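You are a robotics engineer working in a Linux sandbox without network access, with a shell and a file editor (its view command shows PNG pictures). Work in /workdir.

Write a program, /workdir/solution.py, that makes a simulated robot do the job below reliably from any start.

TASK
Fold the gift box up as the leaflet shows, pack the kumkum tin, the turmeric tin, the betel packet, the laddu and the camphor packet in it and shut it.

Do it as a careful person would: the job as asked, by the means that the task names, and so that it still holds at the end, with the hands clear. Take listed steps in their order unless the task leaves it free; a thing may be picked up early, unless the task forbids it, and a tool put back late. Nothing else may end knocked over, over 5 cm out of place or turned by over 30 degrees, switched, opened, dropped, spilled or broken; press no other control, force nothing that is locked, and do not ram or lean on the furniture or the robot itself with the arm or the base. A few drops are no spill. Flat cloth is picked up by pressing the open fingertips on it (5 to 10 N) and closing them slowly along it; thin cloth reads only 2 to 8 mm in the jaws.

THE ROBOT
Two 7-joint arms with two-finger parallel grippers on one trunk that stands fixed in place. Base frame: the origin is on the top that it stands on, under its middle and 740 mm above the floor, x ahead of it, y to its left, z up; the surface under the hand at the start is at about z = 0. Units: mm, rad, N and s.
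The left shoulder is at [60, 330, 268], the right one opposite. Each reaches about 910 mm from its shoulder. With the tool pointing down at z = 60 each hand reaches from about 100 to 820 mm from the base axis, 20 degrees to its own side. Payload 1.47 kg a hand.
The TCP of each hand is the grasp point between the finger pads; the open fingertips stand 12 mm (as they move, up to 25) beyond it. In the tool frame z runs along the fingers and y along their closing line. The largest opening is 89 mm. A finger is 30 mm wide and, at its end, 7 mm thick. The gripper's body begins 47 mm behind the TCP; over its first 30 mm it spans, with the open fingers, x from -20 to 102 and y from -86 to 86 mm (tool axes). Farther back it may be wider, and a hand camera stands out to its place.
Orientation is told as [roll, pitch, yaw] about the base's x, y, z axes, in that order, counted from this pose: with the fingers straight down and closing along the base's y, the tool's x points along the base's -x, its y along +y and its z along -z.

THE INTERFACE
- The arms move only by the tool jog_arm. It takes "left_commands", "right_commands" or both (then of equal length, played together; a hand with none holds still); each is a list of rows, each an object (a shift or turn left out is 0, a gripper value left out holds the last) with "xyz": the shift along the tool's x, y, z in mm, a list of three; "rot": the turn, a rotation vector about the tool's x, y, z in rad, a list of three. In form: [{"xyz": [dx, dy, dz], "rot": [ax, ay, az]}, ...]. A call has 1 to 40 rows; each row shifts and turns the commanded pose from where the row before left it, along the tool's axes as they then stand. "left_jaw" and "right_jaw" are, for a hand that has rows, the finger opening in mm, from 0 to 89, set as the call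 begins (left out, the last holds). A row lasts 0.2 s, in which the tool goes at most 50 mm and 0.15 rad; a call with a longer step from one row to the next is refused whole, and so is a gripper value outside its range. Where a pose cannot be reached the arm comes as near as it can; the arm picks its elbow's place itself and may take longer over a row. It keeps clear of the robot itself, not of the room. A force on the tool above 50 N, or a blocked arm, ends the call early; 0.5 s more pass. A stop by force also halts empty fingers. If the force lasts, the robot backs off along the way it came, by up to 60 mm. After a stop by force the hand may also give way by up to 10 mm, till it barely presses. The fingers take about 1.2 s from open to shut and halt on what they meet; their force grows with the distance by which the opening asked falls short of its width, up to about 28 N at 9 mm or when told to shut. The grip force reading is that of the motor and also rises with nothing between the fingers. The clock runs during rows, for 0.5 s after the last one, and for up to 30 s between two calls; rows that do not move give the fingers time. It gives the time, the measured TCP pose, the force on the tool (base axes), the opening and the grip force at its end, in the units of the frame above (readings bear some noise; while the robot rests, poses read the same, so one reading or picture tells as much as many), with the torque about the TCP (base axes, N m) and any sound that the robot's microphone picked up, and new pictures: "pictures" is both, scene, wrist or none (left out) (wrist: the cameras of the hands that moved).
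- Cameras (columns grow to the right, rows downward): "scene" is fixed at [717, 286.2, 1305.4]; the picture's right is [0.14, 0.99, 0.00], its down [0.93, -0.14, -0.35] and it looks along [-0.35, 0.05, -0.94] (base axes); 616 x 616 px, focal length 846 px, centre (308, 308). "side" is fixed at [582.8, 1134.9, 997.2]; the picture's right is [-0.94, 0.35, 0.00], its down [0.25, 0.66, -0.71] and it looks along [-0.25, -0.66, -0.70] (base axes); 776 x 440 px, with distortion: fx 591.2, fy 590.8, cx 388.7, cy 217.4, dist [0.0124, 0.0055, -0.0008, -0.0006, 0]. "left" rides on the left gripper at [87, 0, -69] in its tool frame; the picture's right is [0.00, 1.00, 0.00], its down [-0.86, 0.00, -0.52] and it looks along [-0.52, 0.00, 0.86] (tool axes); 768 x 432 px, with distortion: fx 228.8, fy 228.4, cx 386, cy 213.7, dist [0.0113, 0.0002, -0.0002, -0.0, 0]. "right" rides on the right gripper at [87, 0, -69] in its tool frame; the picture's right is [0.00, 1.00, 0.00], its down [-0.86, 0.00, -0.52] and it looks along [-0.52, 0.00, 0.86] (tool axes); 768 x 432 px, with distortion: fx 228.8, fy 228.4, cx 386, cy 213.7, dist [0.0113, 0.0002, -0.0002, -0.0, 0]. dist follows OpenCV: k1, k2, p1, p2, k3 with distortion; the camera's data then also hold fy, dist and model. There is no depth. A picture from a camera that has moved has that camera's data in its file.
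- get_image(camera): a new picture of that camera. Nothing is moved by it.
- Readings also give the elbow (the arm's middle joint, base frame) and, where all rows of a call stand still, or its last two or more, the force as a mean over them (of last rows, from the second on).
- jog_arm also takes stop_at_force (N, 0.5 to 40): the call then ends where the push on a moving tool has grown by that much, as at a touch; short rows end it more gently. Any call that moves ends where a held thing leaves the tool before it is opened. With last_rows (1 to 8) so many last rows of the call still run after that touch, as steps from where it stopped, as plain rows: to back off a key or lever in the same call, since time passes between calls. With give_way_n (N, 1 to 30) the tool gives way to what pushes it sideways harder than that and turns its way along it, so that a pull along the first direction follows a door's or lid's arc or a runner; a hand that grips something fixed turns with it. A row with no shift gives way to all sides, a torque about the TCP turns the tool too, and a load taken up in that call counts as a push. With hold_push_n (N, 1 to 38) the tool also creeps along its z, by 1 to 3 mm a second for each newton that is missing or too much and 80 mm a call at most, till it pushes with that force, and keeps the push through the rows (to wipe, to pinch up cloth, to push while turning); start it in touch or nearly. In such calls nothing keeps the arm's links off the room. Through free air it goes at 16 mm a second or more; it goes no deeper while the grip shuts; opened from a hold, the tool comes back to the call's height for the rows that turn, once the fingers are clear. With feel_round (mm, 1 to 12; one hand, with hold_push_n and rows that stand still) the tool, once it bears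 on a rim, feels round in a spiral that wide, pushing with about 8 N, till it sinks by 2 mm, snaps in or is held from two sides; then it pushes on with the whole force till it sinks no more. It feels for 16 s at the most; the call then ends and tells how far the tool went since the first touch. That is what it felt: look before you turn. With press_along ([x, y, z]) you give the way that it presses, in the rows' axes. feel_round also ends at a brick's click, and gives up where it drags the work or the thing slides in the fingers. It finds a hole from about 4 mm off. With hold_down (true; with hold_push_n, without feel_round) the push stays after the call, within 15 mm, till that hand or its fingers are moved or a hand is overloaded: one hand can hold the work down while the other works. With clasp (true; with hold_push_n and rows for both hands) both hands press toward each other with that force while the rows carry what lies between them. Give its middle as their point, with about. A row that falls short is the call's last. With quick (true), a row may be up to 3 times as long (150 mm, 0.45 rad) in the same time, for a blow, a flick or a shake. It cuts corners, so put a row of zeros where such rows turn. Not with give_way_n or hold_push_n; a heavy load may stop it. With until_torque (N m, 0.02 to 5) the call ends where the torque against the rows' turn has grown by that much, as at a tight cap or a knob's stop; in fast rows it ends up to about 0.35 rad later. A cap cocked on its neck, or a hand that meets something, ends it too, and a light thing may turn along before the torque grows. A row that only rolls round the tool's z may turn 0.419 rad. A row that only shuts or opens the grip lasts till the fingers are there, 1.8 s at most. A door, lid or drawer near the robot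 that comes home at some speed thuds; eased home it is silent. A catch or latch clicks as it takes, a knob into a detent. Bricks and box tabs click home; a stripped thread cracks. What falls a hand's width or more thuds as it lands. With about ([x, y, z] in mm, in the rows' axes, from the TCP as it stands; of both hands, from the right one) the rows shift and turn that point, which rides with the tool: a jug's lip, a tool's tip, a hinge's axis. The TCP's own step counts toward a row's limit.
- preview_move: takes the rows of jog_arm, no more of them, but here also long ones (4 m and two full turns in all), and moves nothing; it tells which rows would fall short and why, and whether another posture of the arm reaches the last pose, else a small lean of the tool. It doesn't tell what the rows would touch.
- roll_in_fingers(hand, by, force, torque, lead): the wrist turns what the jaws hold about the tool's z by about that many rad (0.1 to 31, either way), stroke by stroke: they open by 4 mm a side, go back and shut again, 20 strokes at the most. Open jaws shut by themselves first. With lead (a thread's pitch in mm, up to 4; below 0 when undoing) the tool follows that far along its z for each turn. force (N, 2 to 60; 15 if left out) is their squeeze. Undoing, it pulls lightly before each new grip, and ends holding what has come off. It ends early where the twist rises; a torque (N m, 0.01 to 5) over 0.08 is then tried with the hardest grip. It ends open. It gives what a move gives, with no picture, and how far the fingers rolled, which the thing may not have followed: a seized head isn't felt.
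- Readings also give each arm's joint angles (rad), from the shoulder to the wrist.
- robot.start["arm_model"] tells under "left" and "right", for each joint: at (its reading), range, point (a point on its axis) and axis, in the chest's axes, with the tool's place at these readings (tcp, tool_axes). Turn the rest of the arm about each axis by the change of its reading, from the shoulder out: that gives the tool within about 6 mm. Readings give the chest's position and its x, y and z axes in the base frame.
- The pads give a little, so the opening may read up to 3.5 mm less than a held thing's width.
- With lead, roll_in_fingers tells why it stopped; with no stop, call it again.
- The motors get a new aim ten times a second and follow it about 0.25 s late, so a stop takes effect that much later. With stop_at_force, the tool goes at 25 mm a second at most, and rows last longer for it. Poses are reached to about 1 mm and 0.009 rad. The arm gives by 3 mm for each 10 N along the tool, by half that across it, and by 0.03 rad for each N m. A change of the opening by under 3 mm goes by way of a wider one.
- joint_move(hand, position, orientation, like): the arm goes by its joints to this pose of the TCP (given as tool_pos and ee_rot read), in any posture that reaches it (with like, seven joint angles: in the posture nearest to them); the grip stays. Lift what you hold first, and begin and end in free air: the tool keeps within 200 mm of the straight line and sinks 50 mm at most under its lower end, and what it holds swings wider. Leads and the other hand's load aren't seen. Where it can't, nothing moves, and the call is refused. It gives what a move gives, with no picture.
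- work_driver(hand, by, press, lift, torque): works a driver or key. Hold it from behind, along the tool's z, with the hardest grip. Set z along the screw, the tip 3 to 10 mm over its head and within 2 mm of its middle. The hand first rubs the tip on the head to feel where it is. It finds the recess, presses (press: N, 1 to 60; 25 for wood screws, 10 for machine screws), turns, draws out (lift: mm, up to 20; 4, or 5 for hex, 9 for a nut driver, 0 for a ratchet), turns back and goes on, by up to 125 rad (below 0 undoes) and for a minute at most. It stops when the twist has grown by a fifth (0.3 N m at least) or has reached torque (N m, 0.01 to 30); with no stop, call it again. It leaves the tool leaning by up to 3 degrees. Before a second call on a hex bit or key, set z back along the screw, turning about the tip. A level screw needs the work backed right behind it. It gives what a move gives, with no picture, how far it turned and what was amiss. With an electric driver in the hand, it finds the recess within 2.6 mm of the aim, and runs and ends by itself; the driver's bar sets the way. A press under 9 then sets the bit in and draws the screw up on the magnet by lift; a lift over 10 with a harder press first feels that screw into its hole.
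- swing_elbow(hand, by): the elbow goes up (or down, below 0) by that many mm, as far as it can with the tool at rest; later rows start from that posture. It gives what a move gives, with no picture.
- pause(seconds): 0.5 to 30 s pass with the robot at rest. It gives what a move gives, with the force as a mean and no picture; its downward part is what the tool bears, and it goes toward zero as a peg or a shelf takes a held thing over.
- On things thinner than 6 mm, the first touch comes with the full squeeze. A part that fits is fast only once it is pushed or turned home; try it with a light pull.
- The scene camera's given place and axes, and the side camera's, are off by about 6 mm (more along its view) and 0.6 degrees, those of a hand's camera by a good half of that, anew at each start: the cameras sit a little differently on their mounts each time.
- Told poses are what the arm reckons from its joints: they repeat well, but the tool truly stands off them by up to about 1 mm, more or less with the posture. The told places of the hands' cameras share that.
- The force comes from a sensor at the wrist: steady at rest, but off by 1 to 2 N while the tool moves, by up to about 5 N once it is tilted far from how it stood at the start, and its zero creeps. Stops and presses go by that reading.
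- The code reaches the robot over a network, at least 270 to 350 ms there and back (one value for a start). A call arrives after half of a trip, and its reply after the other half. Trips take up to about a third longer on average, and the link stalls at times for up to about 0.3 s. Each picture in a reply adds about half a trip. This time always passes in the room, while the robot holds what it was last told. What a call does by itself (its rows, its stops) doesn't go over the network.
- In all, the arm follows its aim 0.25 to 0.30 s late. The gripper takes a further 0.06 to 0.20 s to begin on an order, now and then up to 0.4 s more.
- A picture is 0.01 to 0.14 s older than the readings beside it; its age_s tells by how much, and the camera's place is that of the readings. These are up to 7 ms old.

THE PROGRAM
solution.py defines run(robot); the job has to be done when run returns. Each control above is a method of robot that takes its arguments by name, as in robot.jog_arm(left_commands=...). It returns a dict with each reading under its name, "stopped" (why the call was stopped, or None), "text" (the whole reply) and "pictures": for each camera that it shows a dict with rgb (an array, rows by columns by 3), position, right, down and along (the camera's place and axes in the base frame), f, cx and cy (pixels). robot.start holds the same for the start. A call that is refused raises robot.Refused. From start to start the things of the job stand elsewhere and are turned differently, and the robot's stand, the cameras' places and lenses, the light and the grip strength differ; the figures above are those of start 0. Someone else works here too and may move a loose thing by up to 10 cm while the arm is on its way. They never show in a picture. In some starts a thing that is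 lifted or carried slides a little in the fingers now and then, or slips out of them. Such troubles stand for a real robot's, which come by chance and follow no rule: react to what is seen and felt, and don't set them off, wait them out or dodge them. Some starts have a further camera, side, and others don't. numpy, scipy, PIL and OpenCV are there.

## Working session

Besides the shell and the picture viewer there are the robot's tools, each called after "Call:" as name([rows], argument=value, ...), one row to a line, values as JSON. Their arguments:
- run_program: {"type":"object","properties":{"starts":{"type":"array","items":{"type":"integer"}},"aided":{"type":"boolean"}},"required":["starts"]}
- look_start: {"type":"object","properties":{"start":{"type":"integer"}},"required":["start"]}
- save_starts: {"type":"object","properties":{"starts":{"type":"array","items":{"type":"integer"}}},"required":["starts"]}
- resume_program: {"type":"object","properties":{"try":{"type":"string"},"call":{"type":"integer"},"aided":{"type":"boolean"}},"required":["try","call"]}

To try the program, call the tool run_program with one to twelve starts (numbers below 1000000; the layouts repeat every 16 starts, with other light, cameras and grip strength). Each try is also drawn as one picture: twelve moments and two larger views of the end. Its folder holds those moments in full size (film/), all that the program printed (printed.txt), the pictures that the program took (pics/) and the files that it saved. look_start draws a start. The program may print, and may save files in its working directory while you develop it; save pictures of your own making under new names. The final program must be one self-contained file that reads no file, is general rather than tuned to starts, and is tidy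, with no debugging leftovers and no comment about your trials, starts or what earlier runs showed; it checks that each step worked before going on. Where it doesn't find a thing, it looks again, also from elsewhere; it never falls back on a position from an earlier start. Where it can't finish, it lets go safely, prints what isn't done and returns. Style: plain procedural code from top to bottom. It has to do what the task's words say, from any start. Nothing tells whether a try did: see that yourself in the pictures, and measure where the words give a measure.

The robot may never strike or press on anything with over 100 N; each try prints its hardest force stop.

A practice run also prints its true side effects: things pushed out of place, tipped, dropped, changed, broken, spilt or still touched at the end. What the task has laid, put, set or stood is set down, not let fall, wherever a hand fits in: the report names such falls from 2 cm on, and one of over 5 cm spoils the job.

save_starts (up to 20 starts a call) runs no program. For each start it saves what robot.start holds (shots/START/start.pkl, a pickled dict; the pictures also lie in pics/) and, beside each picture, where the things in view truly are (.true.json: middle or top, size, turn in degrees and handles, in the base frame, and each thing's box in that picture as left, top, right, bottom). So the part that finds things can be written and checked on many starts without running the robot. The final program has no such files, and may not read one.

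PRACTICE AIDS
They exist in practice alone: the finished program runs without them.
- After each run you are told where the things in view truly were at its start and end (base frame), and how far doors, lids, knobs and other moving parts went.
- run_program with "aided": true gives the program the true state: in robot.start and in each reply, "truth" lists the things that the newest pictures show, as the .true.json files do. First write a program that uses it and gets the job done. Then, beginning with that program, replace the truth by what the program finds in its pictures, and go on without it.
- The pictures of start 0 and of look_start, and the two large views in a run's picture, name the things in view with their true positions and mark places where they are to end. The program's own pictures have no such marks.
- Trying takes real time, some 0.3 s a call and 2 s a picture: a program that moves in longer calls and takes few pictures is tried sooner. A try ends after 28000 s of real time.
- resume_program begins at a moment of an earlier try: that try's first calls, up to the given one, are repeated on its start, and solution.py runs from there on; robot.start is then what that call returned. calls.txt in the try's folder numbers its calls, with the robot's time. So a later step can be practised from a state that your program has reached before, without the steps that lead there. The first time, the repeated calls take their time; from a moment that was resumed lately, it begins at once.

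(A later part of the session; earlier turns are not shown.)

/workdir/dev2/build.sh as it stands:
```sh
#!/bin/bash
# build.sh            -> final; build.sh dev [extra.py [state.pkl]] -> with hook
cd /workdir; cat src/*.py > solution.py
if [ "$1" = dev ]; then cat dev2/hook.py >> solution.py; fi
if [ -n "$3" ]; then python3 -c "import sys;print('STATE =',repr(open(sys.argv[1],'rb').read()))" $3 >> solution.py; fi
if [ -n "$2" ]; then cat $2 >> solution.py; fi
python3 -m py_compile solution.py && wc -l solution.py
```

```bash
cd /workdir; cat src/a_base.py src/b_vision.py
```

```text
"""Folds the mailer gift box, packs the five gifts into it and shuts it.

Lengths are in mm and angles in degrees. Poses are 4 x 4 matrices. The box frame has its origin
under the middle of the box floor, with y toward the lid and z up.
"""
from contextlib import suppress
from types import SimpleNamespace

import cv2
import numpy as np
from scipy.sparse import coo_matrix
from scipy.sparse.csgraph import dijkstra
from scipy.spatial.transform import Rotation

HANDS = ("left", "right")
OTHER = {"left": "right", "right": "left"}
X, Y, Z = np.eye(3)

job = SimpleNamespace()  # the robot, its readings and all that has been seen so far


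class Stuck(Exception):
    """A step could not be done."""


# ---------------------------------------------------------------- geometry

def sin(angle):
    return np.sin(np.radians(angle))


def cos(angle):
    return np.cos(np.radians(angle))


def wrap(angle):
    return (angle + 180) % 360 - 180


def unit(vector):
    return vector / (np.linalg.norm(vector, axis=-1, keepdims=True) + 1e-9)


def dot(a, b):
    return (a * b).sum(-1)


def heading(vector):
    return np.degrees(np.arctan2(vector[..., 1], vector[..., 0]))


def shift(vector):
    pose = np.eye(4)
    pose[:3, 3] = vector
    return pose


def turn(axis, angle, point=(0, 0, 0)):
    """The motion that turns by angle about the line through point along axis."""
    pose = np.eye(4)
    pose[:3, :3] = Rotation.from_rotvec(np.radians(angle) * unit(np.array(axis, float))).as_matrix()
    pose[:3, 3] = point - pose[:3, :3] @ point
    return pose


def placed(spots):
    """The poses of things that stand on the table at (x, y, yaw)."""
    spots = np.asarray(spots, float)
    poses = np.tile(np.eye(4), spots.shape[:-1] + (1, 1))
    poses[..., 0, 0] = poses[..., 1, 1] = cos(spots[..., 2])
    poses[..., 1, 0] = sin(spots[..., 2])
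    poses[..., 0, 1] = -poses[..., 1, 0]
    poses[..., :2, 3] = spots[..., :2]
    return poses


def carried(poses, points):
    """Points (n x 3) of a thing's own frame, taken to each of its poses."""
    return np.asarray(points, float) @ np.swapaxes(poses[..., :3, :3], -1, -2) + poses[..., None, :3, 3]


def lattice(*ranges):
    return np.stack(np.meshgrid(*ranges, indexing="ij"), -1).reshape(-1, len(ranges)).astype(float)


def rectangle(x0, x1, y0, y1):
    return [(x0, y0), (x1, y0), (x1, y1), (x0, y1)]


def mirrored(half):
    """The outline that a right half makes with its mirror image."""
    return list(half) + [(-x, y) for x, y in half[::-1]]


def rim(outline, spacing, z=0):
    """Points along an outline, and the direction of the outline at each."""
    corners = np.array([(x, y, z) for x, y in outline], float)
    points, directions = [], []
    for a, b in zip(corners, np.roll(corners, -1, 0)):
        count = int(np.linalg.norm(b - a) / spacing + 0.5)
        points += [a + (b - a) * (k + 0.5) / count for k in range(count)]
        directions += [unit(b - a)] * count
    return np.array(points), np.array(directions)


# ---------------------------------------------------------------- the things

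SIDE_X, WALL_Y, WALL_H, CARD = 101.6, 64.0, 51.4, 3.0
LID_Y, FLAP_Y, END_Y, WING_X = 115.0, 233.0, 275.0, 97.0

# Each panel of the blank: its parent, a point of its hinge, the way it points from there, its outline.
PANELS = {
    "floor": (None, None, None, rectangle(-SIDE_X, SIDE_X, -WALL_Y, WALL_Y)),
    "front": ("floor", (0, -WALL_Y), (0, -1), rectangle(-100, 100, -115, -WALL_Y)),
    "top": ("front", (0, -115), (0, -1), rectangle(-99, 99, -122, -115)),
    "inner": ("top", (0, -122), (0, -1), rectangle(-97, 97, -171, -122)),
    "back": ("floor", (0, WALL_Y), (0, 1), rectangle(-100, 100, WALL_Y, LID_Y)),
    "lid": ("back", (0, LID_Y), (0, 1), rectangle(-WING_X, WING_X, LID_Y, FLAP_Y)),
    "flap": ("lid", (0, FLAP_Y), (0, 1), mirrored([(91, FLAP_Y), (81, END_Y)])),
}
for s in (1, -1):
    PANELS["side", s] = ("floor", (s * SIDE_X, 0), (s, 0), rectangle(s * SIDE_X, s * 153, -61, 61))
    PANELS["wing", s] = ("lid", (s * WING_X, 0), (s, 0), [(s * x, y) for x, y in (
        (WING_X, 118), (115, 128), (130, 146), (140, 170), (140, 209), (WING_X, 226))])
    for t in (1, -1):
        PANELS["ear", s, t] = (("side", s), (0, t * 61), (0, t), [(s * x, t * y) for x, y in (
            (104, 61), (151, 61), (151, 100), (143, 118), (104, 118))])
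HINGES = list(PANELS)[1:]
RIMS = {name: rim(panel[3], 10, CARD / 2) for name, panel in PANELS.items()}

BOARD = rectangle(-80, 80, -120, 120)
BOARD_TOP = 9.0
LEAFLET_WIDTH, LEAFLET_DEPTH, LEAFLET_HEIGHT, LEAFLET_TILT = 420.0, 193.0, 265.0, 30.0

# The gifts in the order of packing: size, grip force (N), and the x and the front edge of the place in the box.
GIFTS = {
    "kumkum tin": ((37, 37, 20), 14, (-54, 9)),
    "turmeric tin": ((37, 37, 20), 14, (54, 9)),
    "betel packet": ((48, 34, 20), 12, (-36, -41)),
    "laddu": ((37, 37, 30), 4, (0, 9)),
    "camphor packet": ((46, 32, 20), 12, (36, -41)),
}


def panel_poses(folds):
    """Where each panel is in the box frame when the hinges stand at these angles."""
    poses = {"floor": np.eye(4)}
    for name in HINGES:
        parent, (x, y), (dx, dy), _ = PANELS[name]
        poses[name] = poses[parent] @ turn((dy, -dx, 0), folds[name], (x, y, CARD / 2))
    return poses


def panel_corners(folds):
    return [carried(pose, [(x, y, CARD / 2) for x, y in PANELS[name][3]])
            for name, pose in panel_poses(folds).items()]


# ---------------------------------------------------------------- pictures

CAMERAS = ("scene", "left", "right")
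MOUNT_SPREAD = np.repeat([5.0, 0.5, 3.0, 0.3, 3.0, 0.3], 3)  # each camera's shift and turn on its mount


def prepared(name, picture):
    """Adds the colour measures that do not depend on brightness to a picture, and where the arms are."""
    rgb = cv2.GaussianBlur(picture["rgb"].astype(np.float32), (0, 0), 0.7) + 6
    red, green = np.log(rgb[..., 0] / rgb[..., 1]), np.log(rgb[..., 1] / rgb[..., 2])
    return dict(picture, name=name, red=red, green=green, yellow=green - np.abs(red), light=rgb.max(2),
                arms=[posture(hand, measured(hand))[2] for hand in HANDS])


def take(name):
    return prepared(name, job.robot.get_image(camera=name)["pictures"][name])


def camera(picture, mounts=None):
    """The place and the axes of a picture's camera, corrected for how it sits on its mount."""
    at = 6 * CAMERAS.index(picture["name"])
    mount = (job.mounts if mounts is None else mounts)[at:at + 6]
    axes = np.stack([picture["right"], picture["down"], picture["along"]], 1)
    return picture["position"] + axes @ mount[:3], axes @ Rotation.from_rotvec(np.radians(mount[3:])).as_matrix()


def project(picture, points, mounts=None):
    position, axes = camera(picture, mounts)
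    local = (points - position) @ axes
    flat = local[..., :2] / np.maximum(local[..., 2:], 5)
    flat = flat * lens(picture, flat)
    return flat * (picture["f"], picture.get("fy", picture["f"])) + (picture["cx"], picture["cy"])


def lens(picture, flat):
    k1, k2 = picture.get("dist", (0, 0))[:2]
    square = np.minimum(dot(flat, flat), 4)[..., None]
    return 1 + k1 * square + k2 * square ** 2


def unproject(picture, pixels, z):
    """The points at height z that these pixels show."""
    position, axes = camera(picture)
    flat = (np.asarray(pixels, float) - (picture["cx"], picture["cy"])) / (picture["f"], picture.get("fy", picture["f"]))
    flat = flat / lens(picture, flat / lens(picture, flat))
    rays = flat @ axes[:, :2].T + axes[:, 2]
    return position + rays * ((z - position[2]) / np.minimum(rays[..., 2], -1e-3))[..., None]


def sample(image, pixels, outside=0.0):
    """The image's values at an n x m x 2 array of pixels."""
    parts = [cv2.remap(image, np.clip(part, -9, 9999).astype(np.float32), None, cv2.INTER_LINEAR, borderValue=outside)
             for part in np.array_split(pixels, len(pixels) // 30000 + 1)]
    return np.concatenate(parts)


def blobs(mask, least):
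    """The middles of a mask's patches, largest first."""
    _, _, stats, middles = cv2.connectedComponentsWithStats(mask.astype(np.uint8))
    areas = stats[1:, cv2.CC_STAT_AREA]
    return middles[1:][[k for k in np.argsort(-areas) if areas[k] >= least]]


def best_spot(merit, spots, steps):
    """The spot (x, y, yaw) of the highest merit, searched among spots and then about the best in finer steps."""
    for step in steps:
        spots = (spots[np.argsort(-merit(spots))[:4], None] + lattice(*[range(-2, 3)] * 3) * step).reshape(-1, 3)
    merits = merit(spots)
    return spots[merits.argmax()], merits.max()


def match(pictures, images, inside, outside, spots, steps):
    """The spot where the images are set at a thing's inside points and clear at its outside points; each scores up to 1."""
    def merit(spots):
        return sum(sign * sample(image, project(picture, carried(placed(spots), points))).mean(1)
                   for picture, image in zip(pictures, images) for sign, points in ((1, inside), (-1, outside)))

    return best_spot(merit, spots, steps)


# ---------------------------------------------------------------- finding the box

def outlines(picture, spot, folds, mounts=None):
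    """The mask of where the box would be in a picture."""
    mask = np.zeros(picture["yellow"].shape, np.float32)
    for panel in panel_corners(folds):
        outline = project(picture, carried(placed(spot), panel), mounts)
        cv2.fillPoly(mask, [np.int32(np.clip(outline, -9999, 9999) * 8)], 1, shift=3)
    return mask


def evidence(picture):
    """How much each pixel speaks for or against card; the dark ones and those behind an arm tell nothing."""
    against = np.float32(picture["light"] > 40)
    for balls in picture["arms"]:
        depths = (balls - picture["position"]) @ picture["along"]
        pixels = np.int32(np.clip(project(picture, balls), -9999, 9999)).tolist()
        for k in np.flatnonzero(np.minimum(depths[:-1], depths[1:]) > 100):
            cv2.line(against, pixels[k], pixels[k + 1], 0, int(2.2 * RADII[k] * picture["f"] / depths[k]) + 1)
    return np.where(picture["yellow"] > 0.55, 1, -0.6 * against)


def search_box(pictures, folds, near=None):
    """A rough spot of the box, searched near a spot or else about the largest yellow patches."""
    images = [(picture["yellow"] > 0.55).astype(np.float32) for picture in pictures]
    corners = panel_corners(folds)
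    inside = np.concatenate([0.8 * panel + 0.2 * panel.mean(0) for panel in corners] + [[panel.mean(0) for panel in corners]])
    shadow = np.zeros((700, 700), np.uint8)
    for panel in corners:
        cv2.fillPoly(shadow, [np.int32(panel[:, :2] + 350)], 1)
    border = cv2.findContours(cv2.dilate(shadow, np.ones((33, 33))), cv2.RETR_EXTERNAL, cv2.CHAIN_APPROX_NONE)[0][0]
    outside = np.pad(border[::28, 0] - 350.0, ((0, 0), (0, 1)))
    if near is None:
        middles = np.concatenate([unproject(picture, blobs(image, 1000)[:2], 20) for picture, image in zip(pictures, images)])
        spots = middles[:, None] * (1, 1, 0) + lattice(range(-140, 141, 20), range(-140, 141, 20), range(0, 360, 10))
        spots = np.unique(np.round(spots.reshape(-1, 3) / (20, 20, 10)), axis=0) * (20, 20, 10)
    else:
        spots = near + lattice(range(-120, 121, 15), range(-120, 121, 15), range(-35, 36, 7))
    return match(pictures, images, inside, outside, spots, [(7, 7, 3), (2, 2, 1)])[0] if len(spots) else None


def box_rims(state):
    """The rims of all panels in the base frame: points, points 1 mm along, and points on the card's face."""
    poses = panel_poses(dict(zip(HINGES, state[3:])))
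    rims = [[carried(poses[name], points + offset) for offset in (0, along, Z * CARD / 2)]
            for name, (points, along) in RIMS.items()]
    return carried(placed(state[:3]), np.concatenate(rims, 1))


def box_edges(picture, state, mounts, reach):
    """Follows the box's expected silhouette and finds the yellow edge within reach pixels of it.

    Gives the rim points found, their outward normals, where along these they belong, and at how many points
    the yellow goes on beyond the silhouette.
    """
    pixels, ahead, face = project(picture, box_rims(state), mounts)
    normals = unit(ahead - pixels)[:, ::-1] * (1, -1)
    covered = outlines(picture, state[:3], dict(zip(HINGES, state[3:])), mounts)
    beside = sample(covered, pixels[:, None] + normals[:, None] * [[-7], [-3], [3], [7]], 0.5)
    outward = np.sign(beside[:, :2].sum(1) - beside[:, 2:].sum(1))
    sought = np.flatnonzero(np.abs(beside[:, :2].sum(1) - beside[:, 2:].sum(1)) > 1.9)
    if len(sought) == 0:
        return sought, np.zeros((0, 2)), np.zeros(0), 0
    normals = (normals * outward[:, None])[sought]
    thickness = np.abs(dot((face - pixels)[sought], normals))
    steps = np.arange(-reach - 3, reach + 4)
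    lines = pixels[sought, None] + normals[:, None] * (thickness[:, None] + steps)[..., None]
    yellow = np.clip(sample(picture["yellow"], lines), 0.1, 0.8)
    drop = yellow[:, :-6] + yellow[:, 1:-5] - yellow[:, 5:-1] - yellow[:, 6:]
    best = (drop - 0.01 * np.abs(steps[3:-3])).argmax(1)
    window = np.take_along_axis(yellow, best[:, None] + np.arange(7), 1)
    inner, outer = window[:, 0], window[:, 6]
    edge = steps[best] + ((window[:, 1:6] - outer[:, None]).sum(1) / np.maximum(inner - outer, 0.1)) + 0.5
    lit = np.take_along_axis(sample(picture["light"], lines), best[:, None] + 6, 1)[:, 0] > 32
    found = (inner > 0.55) & (inner - outer > 0.3) & lit
    goals = dot(pixels[sought], normals) + edge
    return sought[found], normals[found], goals[found], np.sum(yellow[:, reach + 6] > 0.55)


def fit_box(pictures, spot, folds):
    """Fits the box's spot, its hinge angles and the cameras' mounts to the yellow edges in the pictures."""
    expected = np.concatenate([spot, [folds[name] for name in HINGES], job.mounts])
    spread = np.array([40, 40, 20] + [4 if name in job.settled else 8 if folds[name] > 5 else 1 for name in HINGES])
    size = len(spread)
    prior = np.zeros((len(expected),) * 2)
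    prior[:size, :size] = np.diag(spread ** -2.0)
    prior[size:, size:] = job.mount_weight
    values = expected.copy()
    for reach in (14, 14, 9, 6, 4, 3, 3):
        edges = [box_edges(picture, values[:size], values[size:], reach) for picture in pictures]

        def misses(trial):
            points = box_rims(trial[:size])[0]
            return np.concatenate([dot(project(picture, points[index], trial[size:]), normals) - goals
                                   for picture, (index, normals, goals, _) in zip(pictures, edges)])

        miss = misses(values)
        slopes = np.stack([(misses(values + step) - miss) / 0.05 for step in 0.05 * np.eye(len(values))], 1)
        change = np.zeros(len(values))
        for _ in range(4):
            trust = 1 / (1 + ((miss + slopes @ change) / (0.25 * reach)) ** 2) ** 2 / (0.7 * reach) ** 2
            weight = slopes.T @ (slopes * trust[:, None]) + prior
            change = np.linalg.solve(weight, prior @ (expected - values) - slopes.T @ (trust * miss))
        values += change
    doubt = np.linalg.inv(weight)
    hits = np.sum(np.abs(miss + slopes @ change) < 1.2)
    return SimpleNamespace(
        spot=values[:3], folds=dict(zip(HINGES, values[3:size])), mounts=values[size:],
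        mount_weight=np.linalg.inv(doubt[size:, size:]), doubt=np.sqrt(np.diag(doubt))[:size],
        hits=hits, share=hits / (hits + 2 * sum(edge[3] for edge in edges) + 10))


# ---------------------------------------------------------------- finding the leaflet and the board

def on_leaflet(cells):
    """Points of the leaning sheet, given across it and up it from its foot, in the leaflet's frame."""
    return np.array([(u, t * sin(LEAFLET_TILT) - 90, t * cos(LEAFLET_TILT) + 4) for u, t in cells])


def find_leaflet(pictures):
    """The leaflet's spot, by its two rows of four yellow drawings above a row of two."""
    drawings = [(u, t) for u in (-153, -51, 51, 153) for t in (130, 214)] + [(-102, 45), (102, 45)]
    inside = on_leaflet([(u + du, t + dt) for u, t in drawings for du, dt in ((-20, -6), (20, 6), (0, 14), (0, -14))])
    outside = on_leaflet([(u, t) for u in (-204, -102, 0, 102, 204) for t in (90, 130, 172, 214, 256)]
                         + [(u, t) for u in (-153, -51, 51, 153) for t in (90, 172, 270)]
                         + [(u, 45) for u in (-185, -20, 20, 185)])
    images = [np.clip((picture["yellow"] - 0.15) / 0.25, 0, 1) for picture in pictures]
    spots = []
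    for picture in pictures:
        middles = blobs((picture["yellow"] > 0.33) & (picture["light"] > 40), 150)[:14]
        for drawing in on_leaflet(drawings):
            for yaw in range(0, 360, 5):
                spots.append((unproject(picture, middles, drawing[2]) - carried(turn(Z, yaw), [drawing])) * (1, 1, 0) + Z * yaw)
    spots = np.concatenate(spots)
    if len(spots) == 0:
        return None, 0
    return match(pictures, images, inside, outside, spots, [(6, 6, 2), (2, 2, 1)])


def purple(picture):
    return (picture["green"] < -0.15) & (picture["red"] > 0.08) & (picture["red"] < 0.55)


def find_board(pictures):
    images = [purple(picture).astype(np.float32) for picture in pictures]
    middles = np.concatenate([unproject(picture, blobs(image, 300)[:1], BOARD_TOP) for picture, image in zip(pictures, images)])
    if len(middles) == 0:
        return None, 0
    spots = middles[:, None] * (1, 1, 0) + lattice(range(-80, 81, 16), range(-80, 81, 16), range(0, 180, 10))
    inside = np.concatenate([rim(rectangle(-80 + k, 80 - k, -120 + k, 120 - k), 20, BOARD_TOP)[0] for k in (6, 30)])
    outside = rim(rectangle(-88, 88, -128, 128), 20, BOARD_TOP)[0]
    return match(pictures, images, inside, outside, spots.reshape(-1, 3), [(5, 5, 3), (2, 2, 1)])


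def find_room_bearing(picture, leaflet):
    """The direction of the table's edges and the walls: that of the long straight lines, near the leaflet's own."""
    cells = lattice(range(-700, 701, 4), range(-1000, 301, 4), [0]).reshape(351, -1, 3)
    plain = cv2.erode(np.uint8((picture["yellow"] < 0.33) & ~purple(picture)), np.ones((9, 9)))
    sheet = on_leaflet(rectangle(-230, 230, -20, 320))
    cv2.fillPoly(plain, [np.int32(np.clip(project(picture, carried(placed(leaflet), sheet)), -9999, 9999))], 0)
    scores = {}
    for yaw in leaflet[2] + np.arange(-15, 16):
        pixels = project(picture, carried(placed([*leaflet[:2], yaw]), cells))
        shade = np.log(sample(picture["light"], pixels, 1.0))
        valid = cv2.erode(sample(np.float32(plain), pixels), np.ones((5, 5))) > 0.99
        lines = [(np.clip(np.gradient(shade, axis=axis), -0.04, 0.04) * valid).sum(1 - axis) for axis in (0, 1)]
        scores[yaw] = sum((np.diff(line) ** 2).sum() for line in lines)
    return max(scores, key=scores.get)


# ---------------------------------------------------------------- finding the gifts

def tint(picture, gift):
    """How much each pixel has of a gift's colour."""
    def ramp(measure, none, full):
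        return np.clip((picture[measure] - none) / (full - none), 0, 1)

    return ramp("light", 15, 30) * {
        "kumkum tin": lambda: ramp("red", 0.4, 0.56) * ramp("green", 0.7, 0.45) * ramp("green", -0.25, -0.1),
        "turmeric tin": lambda: ramp("green", 0.45, 0.75) * ramp("red", 0.4, 0.28) * ramp("red", -0.15, 0)
        * (1 - cv2.dilate(outlines(picture, job.spot, job.folds), np.ones((7, 7)))),
        "betel packet": lambda: ramp("red", -0.03, -0.22) * ramp("green", 0.05, 0.2),
        "laddu": lambda: ramp("red", 0.26, 0.38) * ramp("green", 0.45, 0.7),
        "camphor packet": lambda: ramp("green", 0.32, 0.04) * ramp("green", -0.25, -0.1) * ramp("red", 0.24, 0.14)
        * ramp("red", -0.24, -0.14) * ramp("light", 40, 70),
    }[gift]()


def gift_outline(gift, margin=0):
    """Points round a gift's foot, so far outside it."""
    length, width, _ = np.array(GIFTS[gift][0]) / 2 + margin
    if "packet" in gift:
        return np.array([(length * x, width * y, 0) for x, y, _ in rim(rectangle(-1, 1, -1, 1), 0.5)[0]])
    return np.array([(length * cos(angle), width * sin(angle), 0) for angle in np.arange(0, 360, 22.5)])


def within(frame, points, half_width, half_depth):
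    return (np.abs(carried(np.linalg.inv(frame), points * (1, 1, 0))[:, :2]) < (half_width, half_depth)).all(1)


def gift_poses(spots):
    """The poses of gifts at these spots, their feet on the board, on the box's floor or on the table."""
    poses = placed(spots)
    poses[:, 2, 3] = np.select([within(job.board, spots, 80, 120), within(placed(job.spot), spots, SIDE_X, WALL_Y)], [BOARD_TOP, CARD])
    return poses


def find_gift(pictures, gift, near, reach):
    """The spot within reach of a point where the pictures best show the gift's silhouette in its colour, and the score."""
    images, height = [tint(picture, gift) for picture in pictures], GIFTS[gift][0][2]
    levels = (0.4 * height, 0.6 * height) if gift == "laddu" else (0, height)

    def merit(spots):
        poses = gift_poses(spots)
        return sum(weight * np.minimum(*[sample(image, project(picture, carried(poses, gift_outline(gift, margin) + z * Z))) for z in levels]).mean(1)
                   for picture, image in zip(pictures, images) for margin, weight in ((-9, 0.4), (-3, 0.6), (3, -0.6), (8, -0.4)))

    around = np.arange(-reach, reach + 1, 7)
    spots = lattice(around + near[0], around + near[1], range(0, 180, 30 if "packet" in gift else 180))
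    tops = gift_poses(spots)[:, None, :3, 3] + Z * levels[1]
    likely = sum(sample(cv2.blur(image, (5, 5)), project(picture, tops))[:, 0] for picture, image in zip(pictures, images)) > 0.25
    return best_spot(merit, spots[likely], [(2.5, 2.5, 7), (0.8, 0.8, 2)]) if likely.any() else (None, 0)
```

```bash
cd /workdir; dev2/build.sh dev; cat dev2/hook.py
```

```text
1951 solution.py


# ======== development hook
import pickle, time, sys, traceback, os
np.set_printoptions(precision=1, suppress=True, linewidth=220)
DEV = SimpleNamespace(n=0, pic=0, truth={}, seen=set(), looks=[], verbose=True, t=0, watch=None)
TN = {"front": "front wall", "top": "wall top", "inner": "inner wall", "back": "back wall", "lid": "lid", "flap": "lid flap"}
for s_ in BOTH:
    w_ = "right" if s_ > 0 else "left"
    TN["side", s_], TN["wing", s_] = w_ + " side", w_ + " lid wing"
    for t_ in BOTH:
        TN["ear", s_, t_] = w_ + (" back" if t_ > 0 else " front") + " ear"
def short(n): return n[:2] if isinstance(n, str) else n[0][0] + "".join("+" if v > 0 else "-" for v in n[1:])
def dev_truth(r):
    t = r.get("truth")
    if t:
        for x in (t["things"] if isinstance(t, dict) else t):
            DEV.truth[x["name"]] = x; DEV.seen.add(x["name"])
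class Spy:
    def __init__(s, robot): s.r, s.start, s.Refused = robot, robot.start, robot.Refused; dev_truth(robot.start)
    def __getattr__(s, name):
        def call(**k):
            DEV.n += 1
            try: r = getattr(s.r, name)(**k)
            except s.Refused as e:
                print(DEV.n, "REFUSED", name, str(e)[:200]); raise
            dev_truth(r); DEV.t = r.get("time_s", DEV.t)
            if name in ("jog_arm", "joint_move"):
                h = k.get("hand") or ("left" if "left_commands" in k else "right")
                P = shift(r[h + "_tool_pos"]); P[:3, :3] = Rotation.from_euler("xyz", r[h + "_ee_rot"]).as_matrix() @ UPRIGHT
                B = np.linalg.inv(placed(job.spot)) if job.spot is not None else np.eye(4); w = r[h + "_grip_width"]
                extra = [l[:110] for l in r["text"].split("\n") if "heard" in l or "reach" in l or "would" in l]
                fr = [f.name for f in traceback.extract_stack()[:-1] if f.name not in ("jog", "work", "call", "<module>")][-2:]
                if DEV.watch and name == "jog_arm":
                    for cam in DEV.watch[0]:
                        DEV.n += 1; dev_truth(s.r.get_image(camera=OTHER[h] if cam == "other" else h if cam == "own" else cam))
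                    extra.append(" ".join("%s=%.0f" % (short(n), DEV.truth["gift box " + TN[n]]["now"]) for n in DEV.watch[1] if "gift box " + TN[n] in DEV.seen))
                    extra.append(str((B @ [*DEV.truth["gift box"]["centre"], 1])[:3])); DEV.seen = set()
                print(" ", DEV.n, "%.0fs" % DEV.t, h[0], "/".join(fr), "tip", (B @ P @ [0, 0, fingertip(w), 1])[:3], "F", B[:3, :3] @ r[h + "_contact_force"], "w", w, "g", r[h + "_gripper_force"], (r["stopped"] or "")[:60], *extra)
                DEV.last = r
            return r
        return call
_look, _locate, _prepare, _move_box, _run, _map_room, _plan_move = look, locate, prepare, move_box, run, map_room, plan_move
def true_state():
    g = DEV.truth.get("gift box")
    if not g: return None, {}
    return np.array([*g["centre"][:2], g["yaw"]]), {n: DEV.truth["gift box " + v]["now"] for n, v in TN.items() if "gift box " + v in DEV.seen}
def locate(pictures, doubt):
    t0 = time.process_time(); fit = _locate(pictures, doubt); ts, tf = true_state()
    DEV.looks.append(dict(pictures=[{k: (cv2.imencode(".png", v)[1] if k == "rgb" else v) for k, v in p.items() if k not in ("red", "green", "yellow", "light")} for p in pictures],
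                          doubt=doubt, settled=dict(job.settled), spot=job.spot, folds=dict(job.folds), mounts=job.mounts, weight=job.mount_weight, truth=(ts, tf), n=DEV.n, things=dict(DEV.truth)))
    if fit is not None:
        err = "" if ts is None else "err %s" % np.append((fit.spot[:2] - ts[:2]) @ placed(ts)[:2, :2], wrap(fit.spot[2] - ts[2]))
        print("LOOK", DEV.n, [p["name"][0] for p in pictures], fit.spot, err, "share %.2f hits %d cpu %.1f" % (fit.share, fit.hits, time.process_time() - t0),
              " ".join("%s=%.0f" % (short(n), v) + ("/%.0f" % tf[n] if n in tf else "") for n, v in fit.folds.items() if abs(v) > 3 or abs(tf.get(n, 0)) > 3))
    DEV.seen = set()
    return fit
def plan_move(ways, later, grips, lift):
    t0 = time.process_time(); g, route, room = _plan_move(ways, later, grips, lift)
    print("PLAN lift", lift, "room %.0f cpu %.1f" % (room, time.process_time() - t0), g and (g.hand, g.at, getattr(g, "s", 0), getattr(g, "facing", 0), len(route), route[0], route[-1]))
    return g, route, room
def prepare(ways, later=()):
    state = {k: v for k, v in vars(job).items() if k not in ("robot", "readings")}
    pickle.dump(state, open("state_%d.pkl" % DEV.n, "wb")); print("STATE", DEV.n, "%.0fs" % DEV.t)
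    c = _prepare(ways, later)
    print("WAY", DEV.n, sys._getframe(1).f_locals.get("action", prepare).__name__, "room %.0f" % way_leeway(c, job.spot[None])[0], {k: v if isinstance(v, str) else int(v) for k, v in vars(c).items() if k not in ("keys", "rests", "lifts", "prop", "name", "detour")})
    return c
_find_gift = find_gift
def find_gift(pictures, gift, near, reach):
    spot, score = _find_gift(pictures, gift, near, reach); t = DEV.truth.get(gift)
    if not DEV.looks or DEV.looks[-1]["n"] != DEV.n:
        DEV.looks.append(dict(pictures=[{k: (cv2.imencode(".png", v)[1] if k == "rgb" else v) for k, v in p.items() if k not in ("red", "green", "yellow", "light")} for p in pictures],
                              doubt={}, settled=dict(job.settled), spot=job.spot, folds=dict(job.folds), mounts=job.mounts, weight=job.mount_weight, truth=true_state(), n=DEV.n, things=dict(DEV.truth), board=job.board))
    print("LOOK", DEV.n, gift, spot, "score %.2f" % score, "" if spot is None or not t else "err %s z %.0f" % (np.append(spot[:2] - t["centre"][:2], (spot[2] - t["yaw"] + 90) % 180 - 90), t["centre"][2]))
    return spot, score
def map_room(*a):
    print("ROOM", *a); _map_room(*a)
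def run(robot):
    try: (main if "main" in globals() else _run)(Spy(robot))
    finally:
        if DEV.truth.get("gift box"):
            B = np.linalg.inv(placed(true_state()[0])); print("END gifts", *[(B @ [*DEV.truth[g]["centre"], 1])[:3].round() for g in GIFTS if g in DEV.truth])
        pickle.dump(DEV.looks, open("looks.pkl", "wb")); print("END", DEV.n, "%.0fs" % DEV.t)
def restore(robot, state):
    vars(job).update(pickle.loads(state)); job.robot = robot
    if not hasattr(job, "settled"): job.settled = {n: job.folds[n] for n in HINGES if n not in ("back", "lid", "flap")}
    if not hasattr(job, "gifts"): job.gifts, job.packed = {}, []
    job.readings = dict(robot.start) if "left_tool_pos" in robot.start else robot.pause(seconds=0.5)
```

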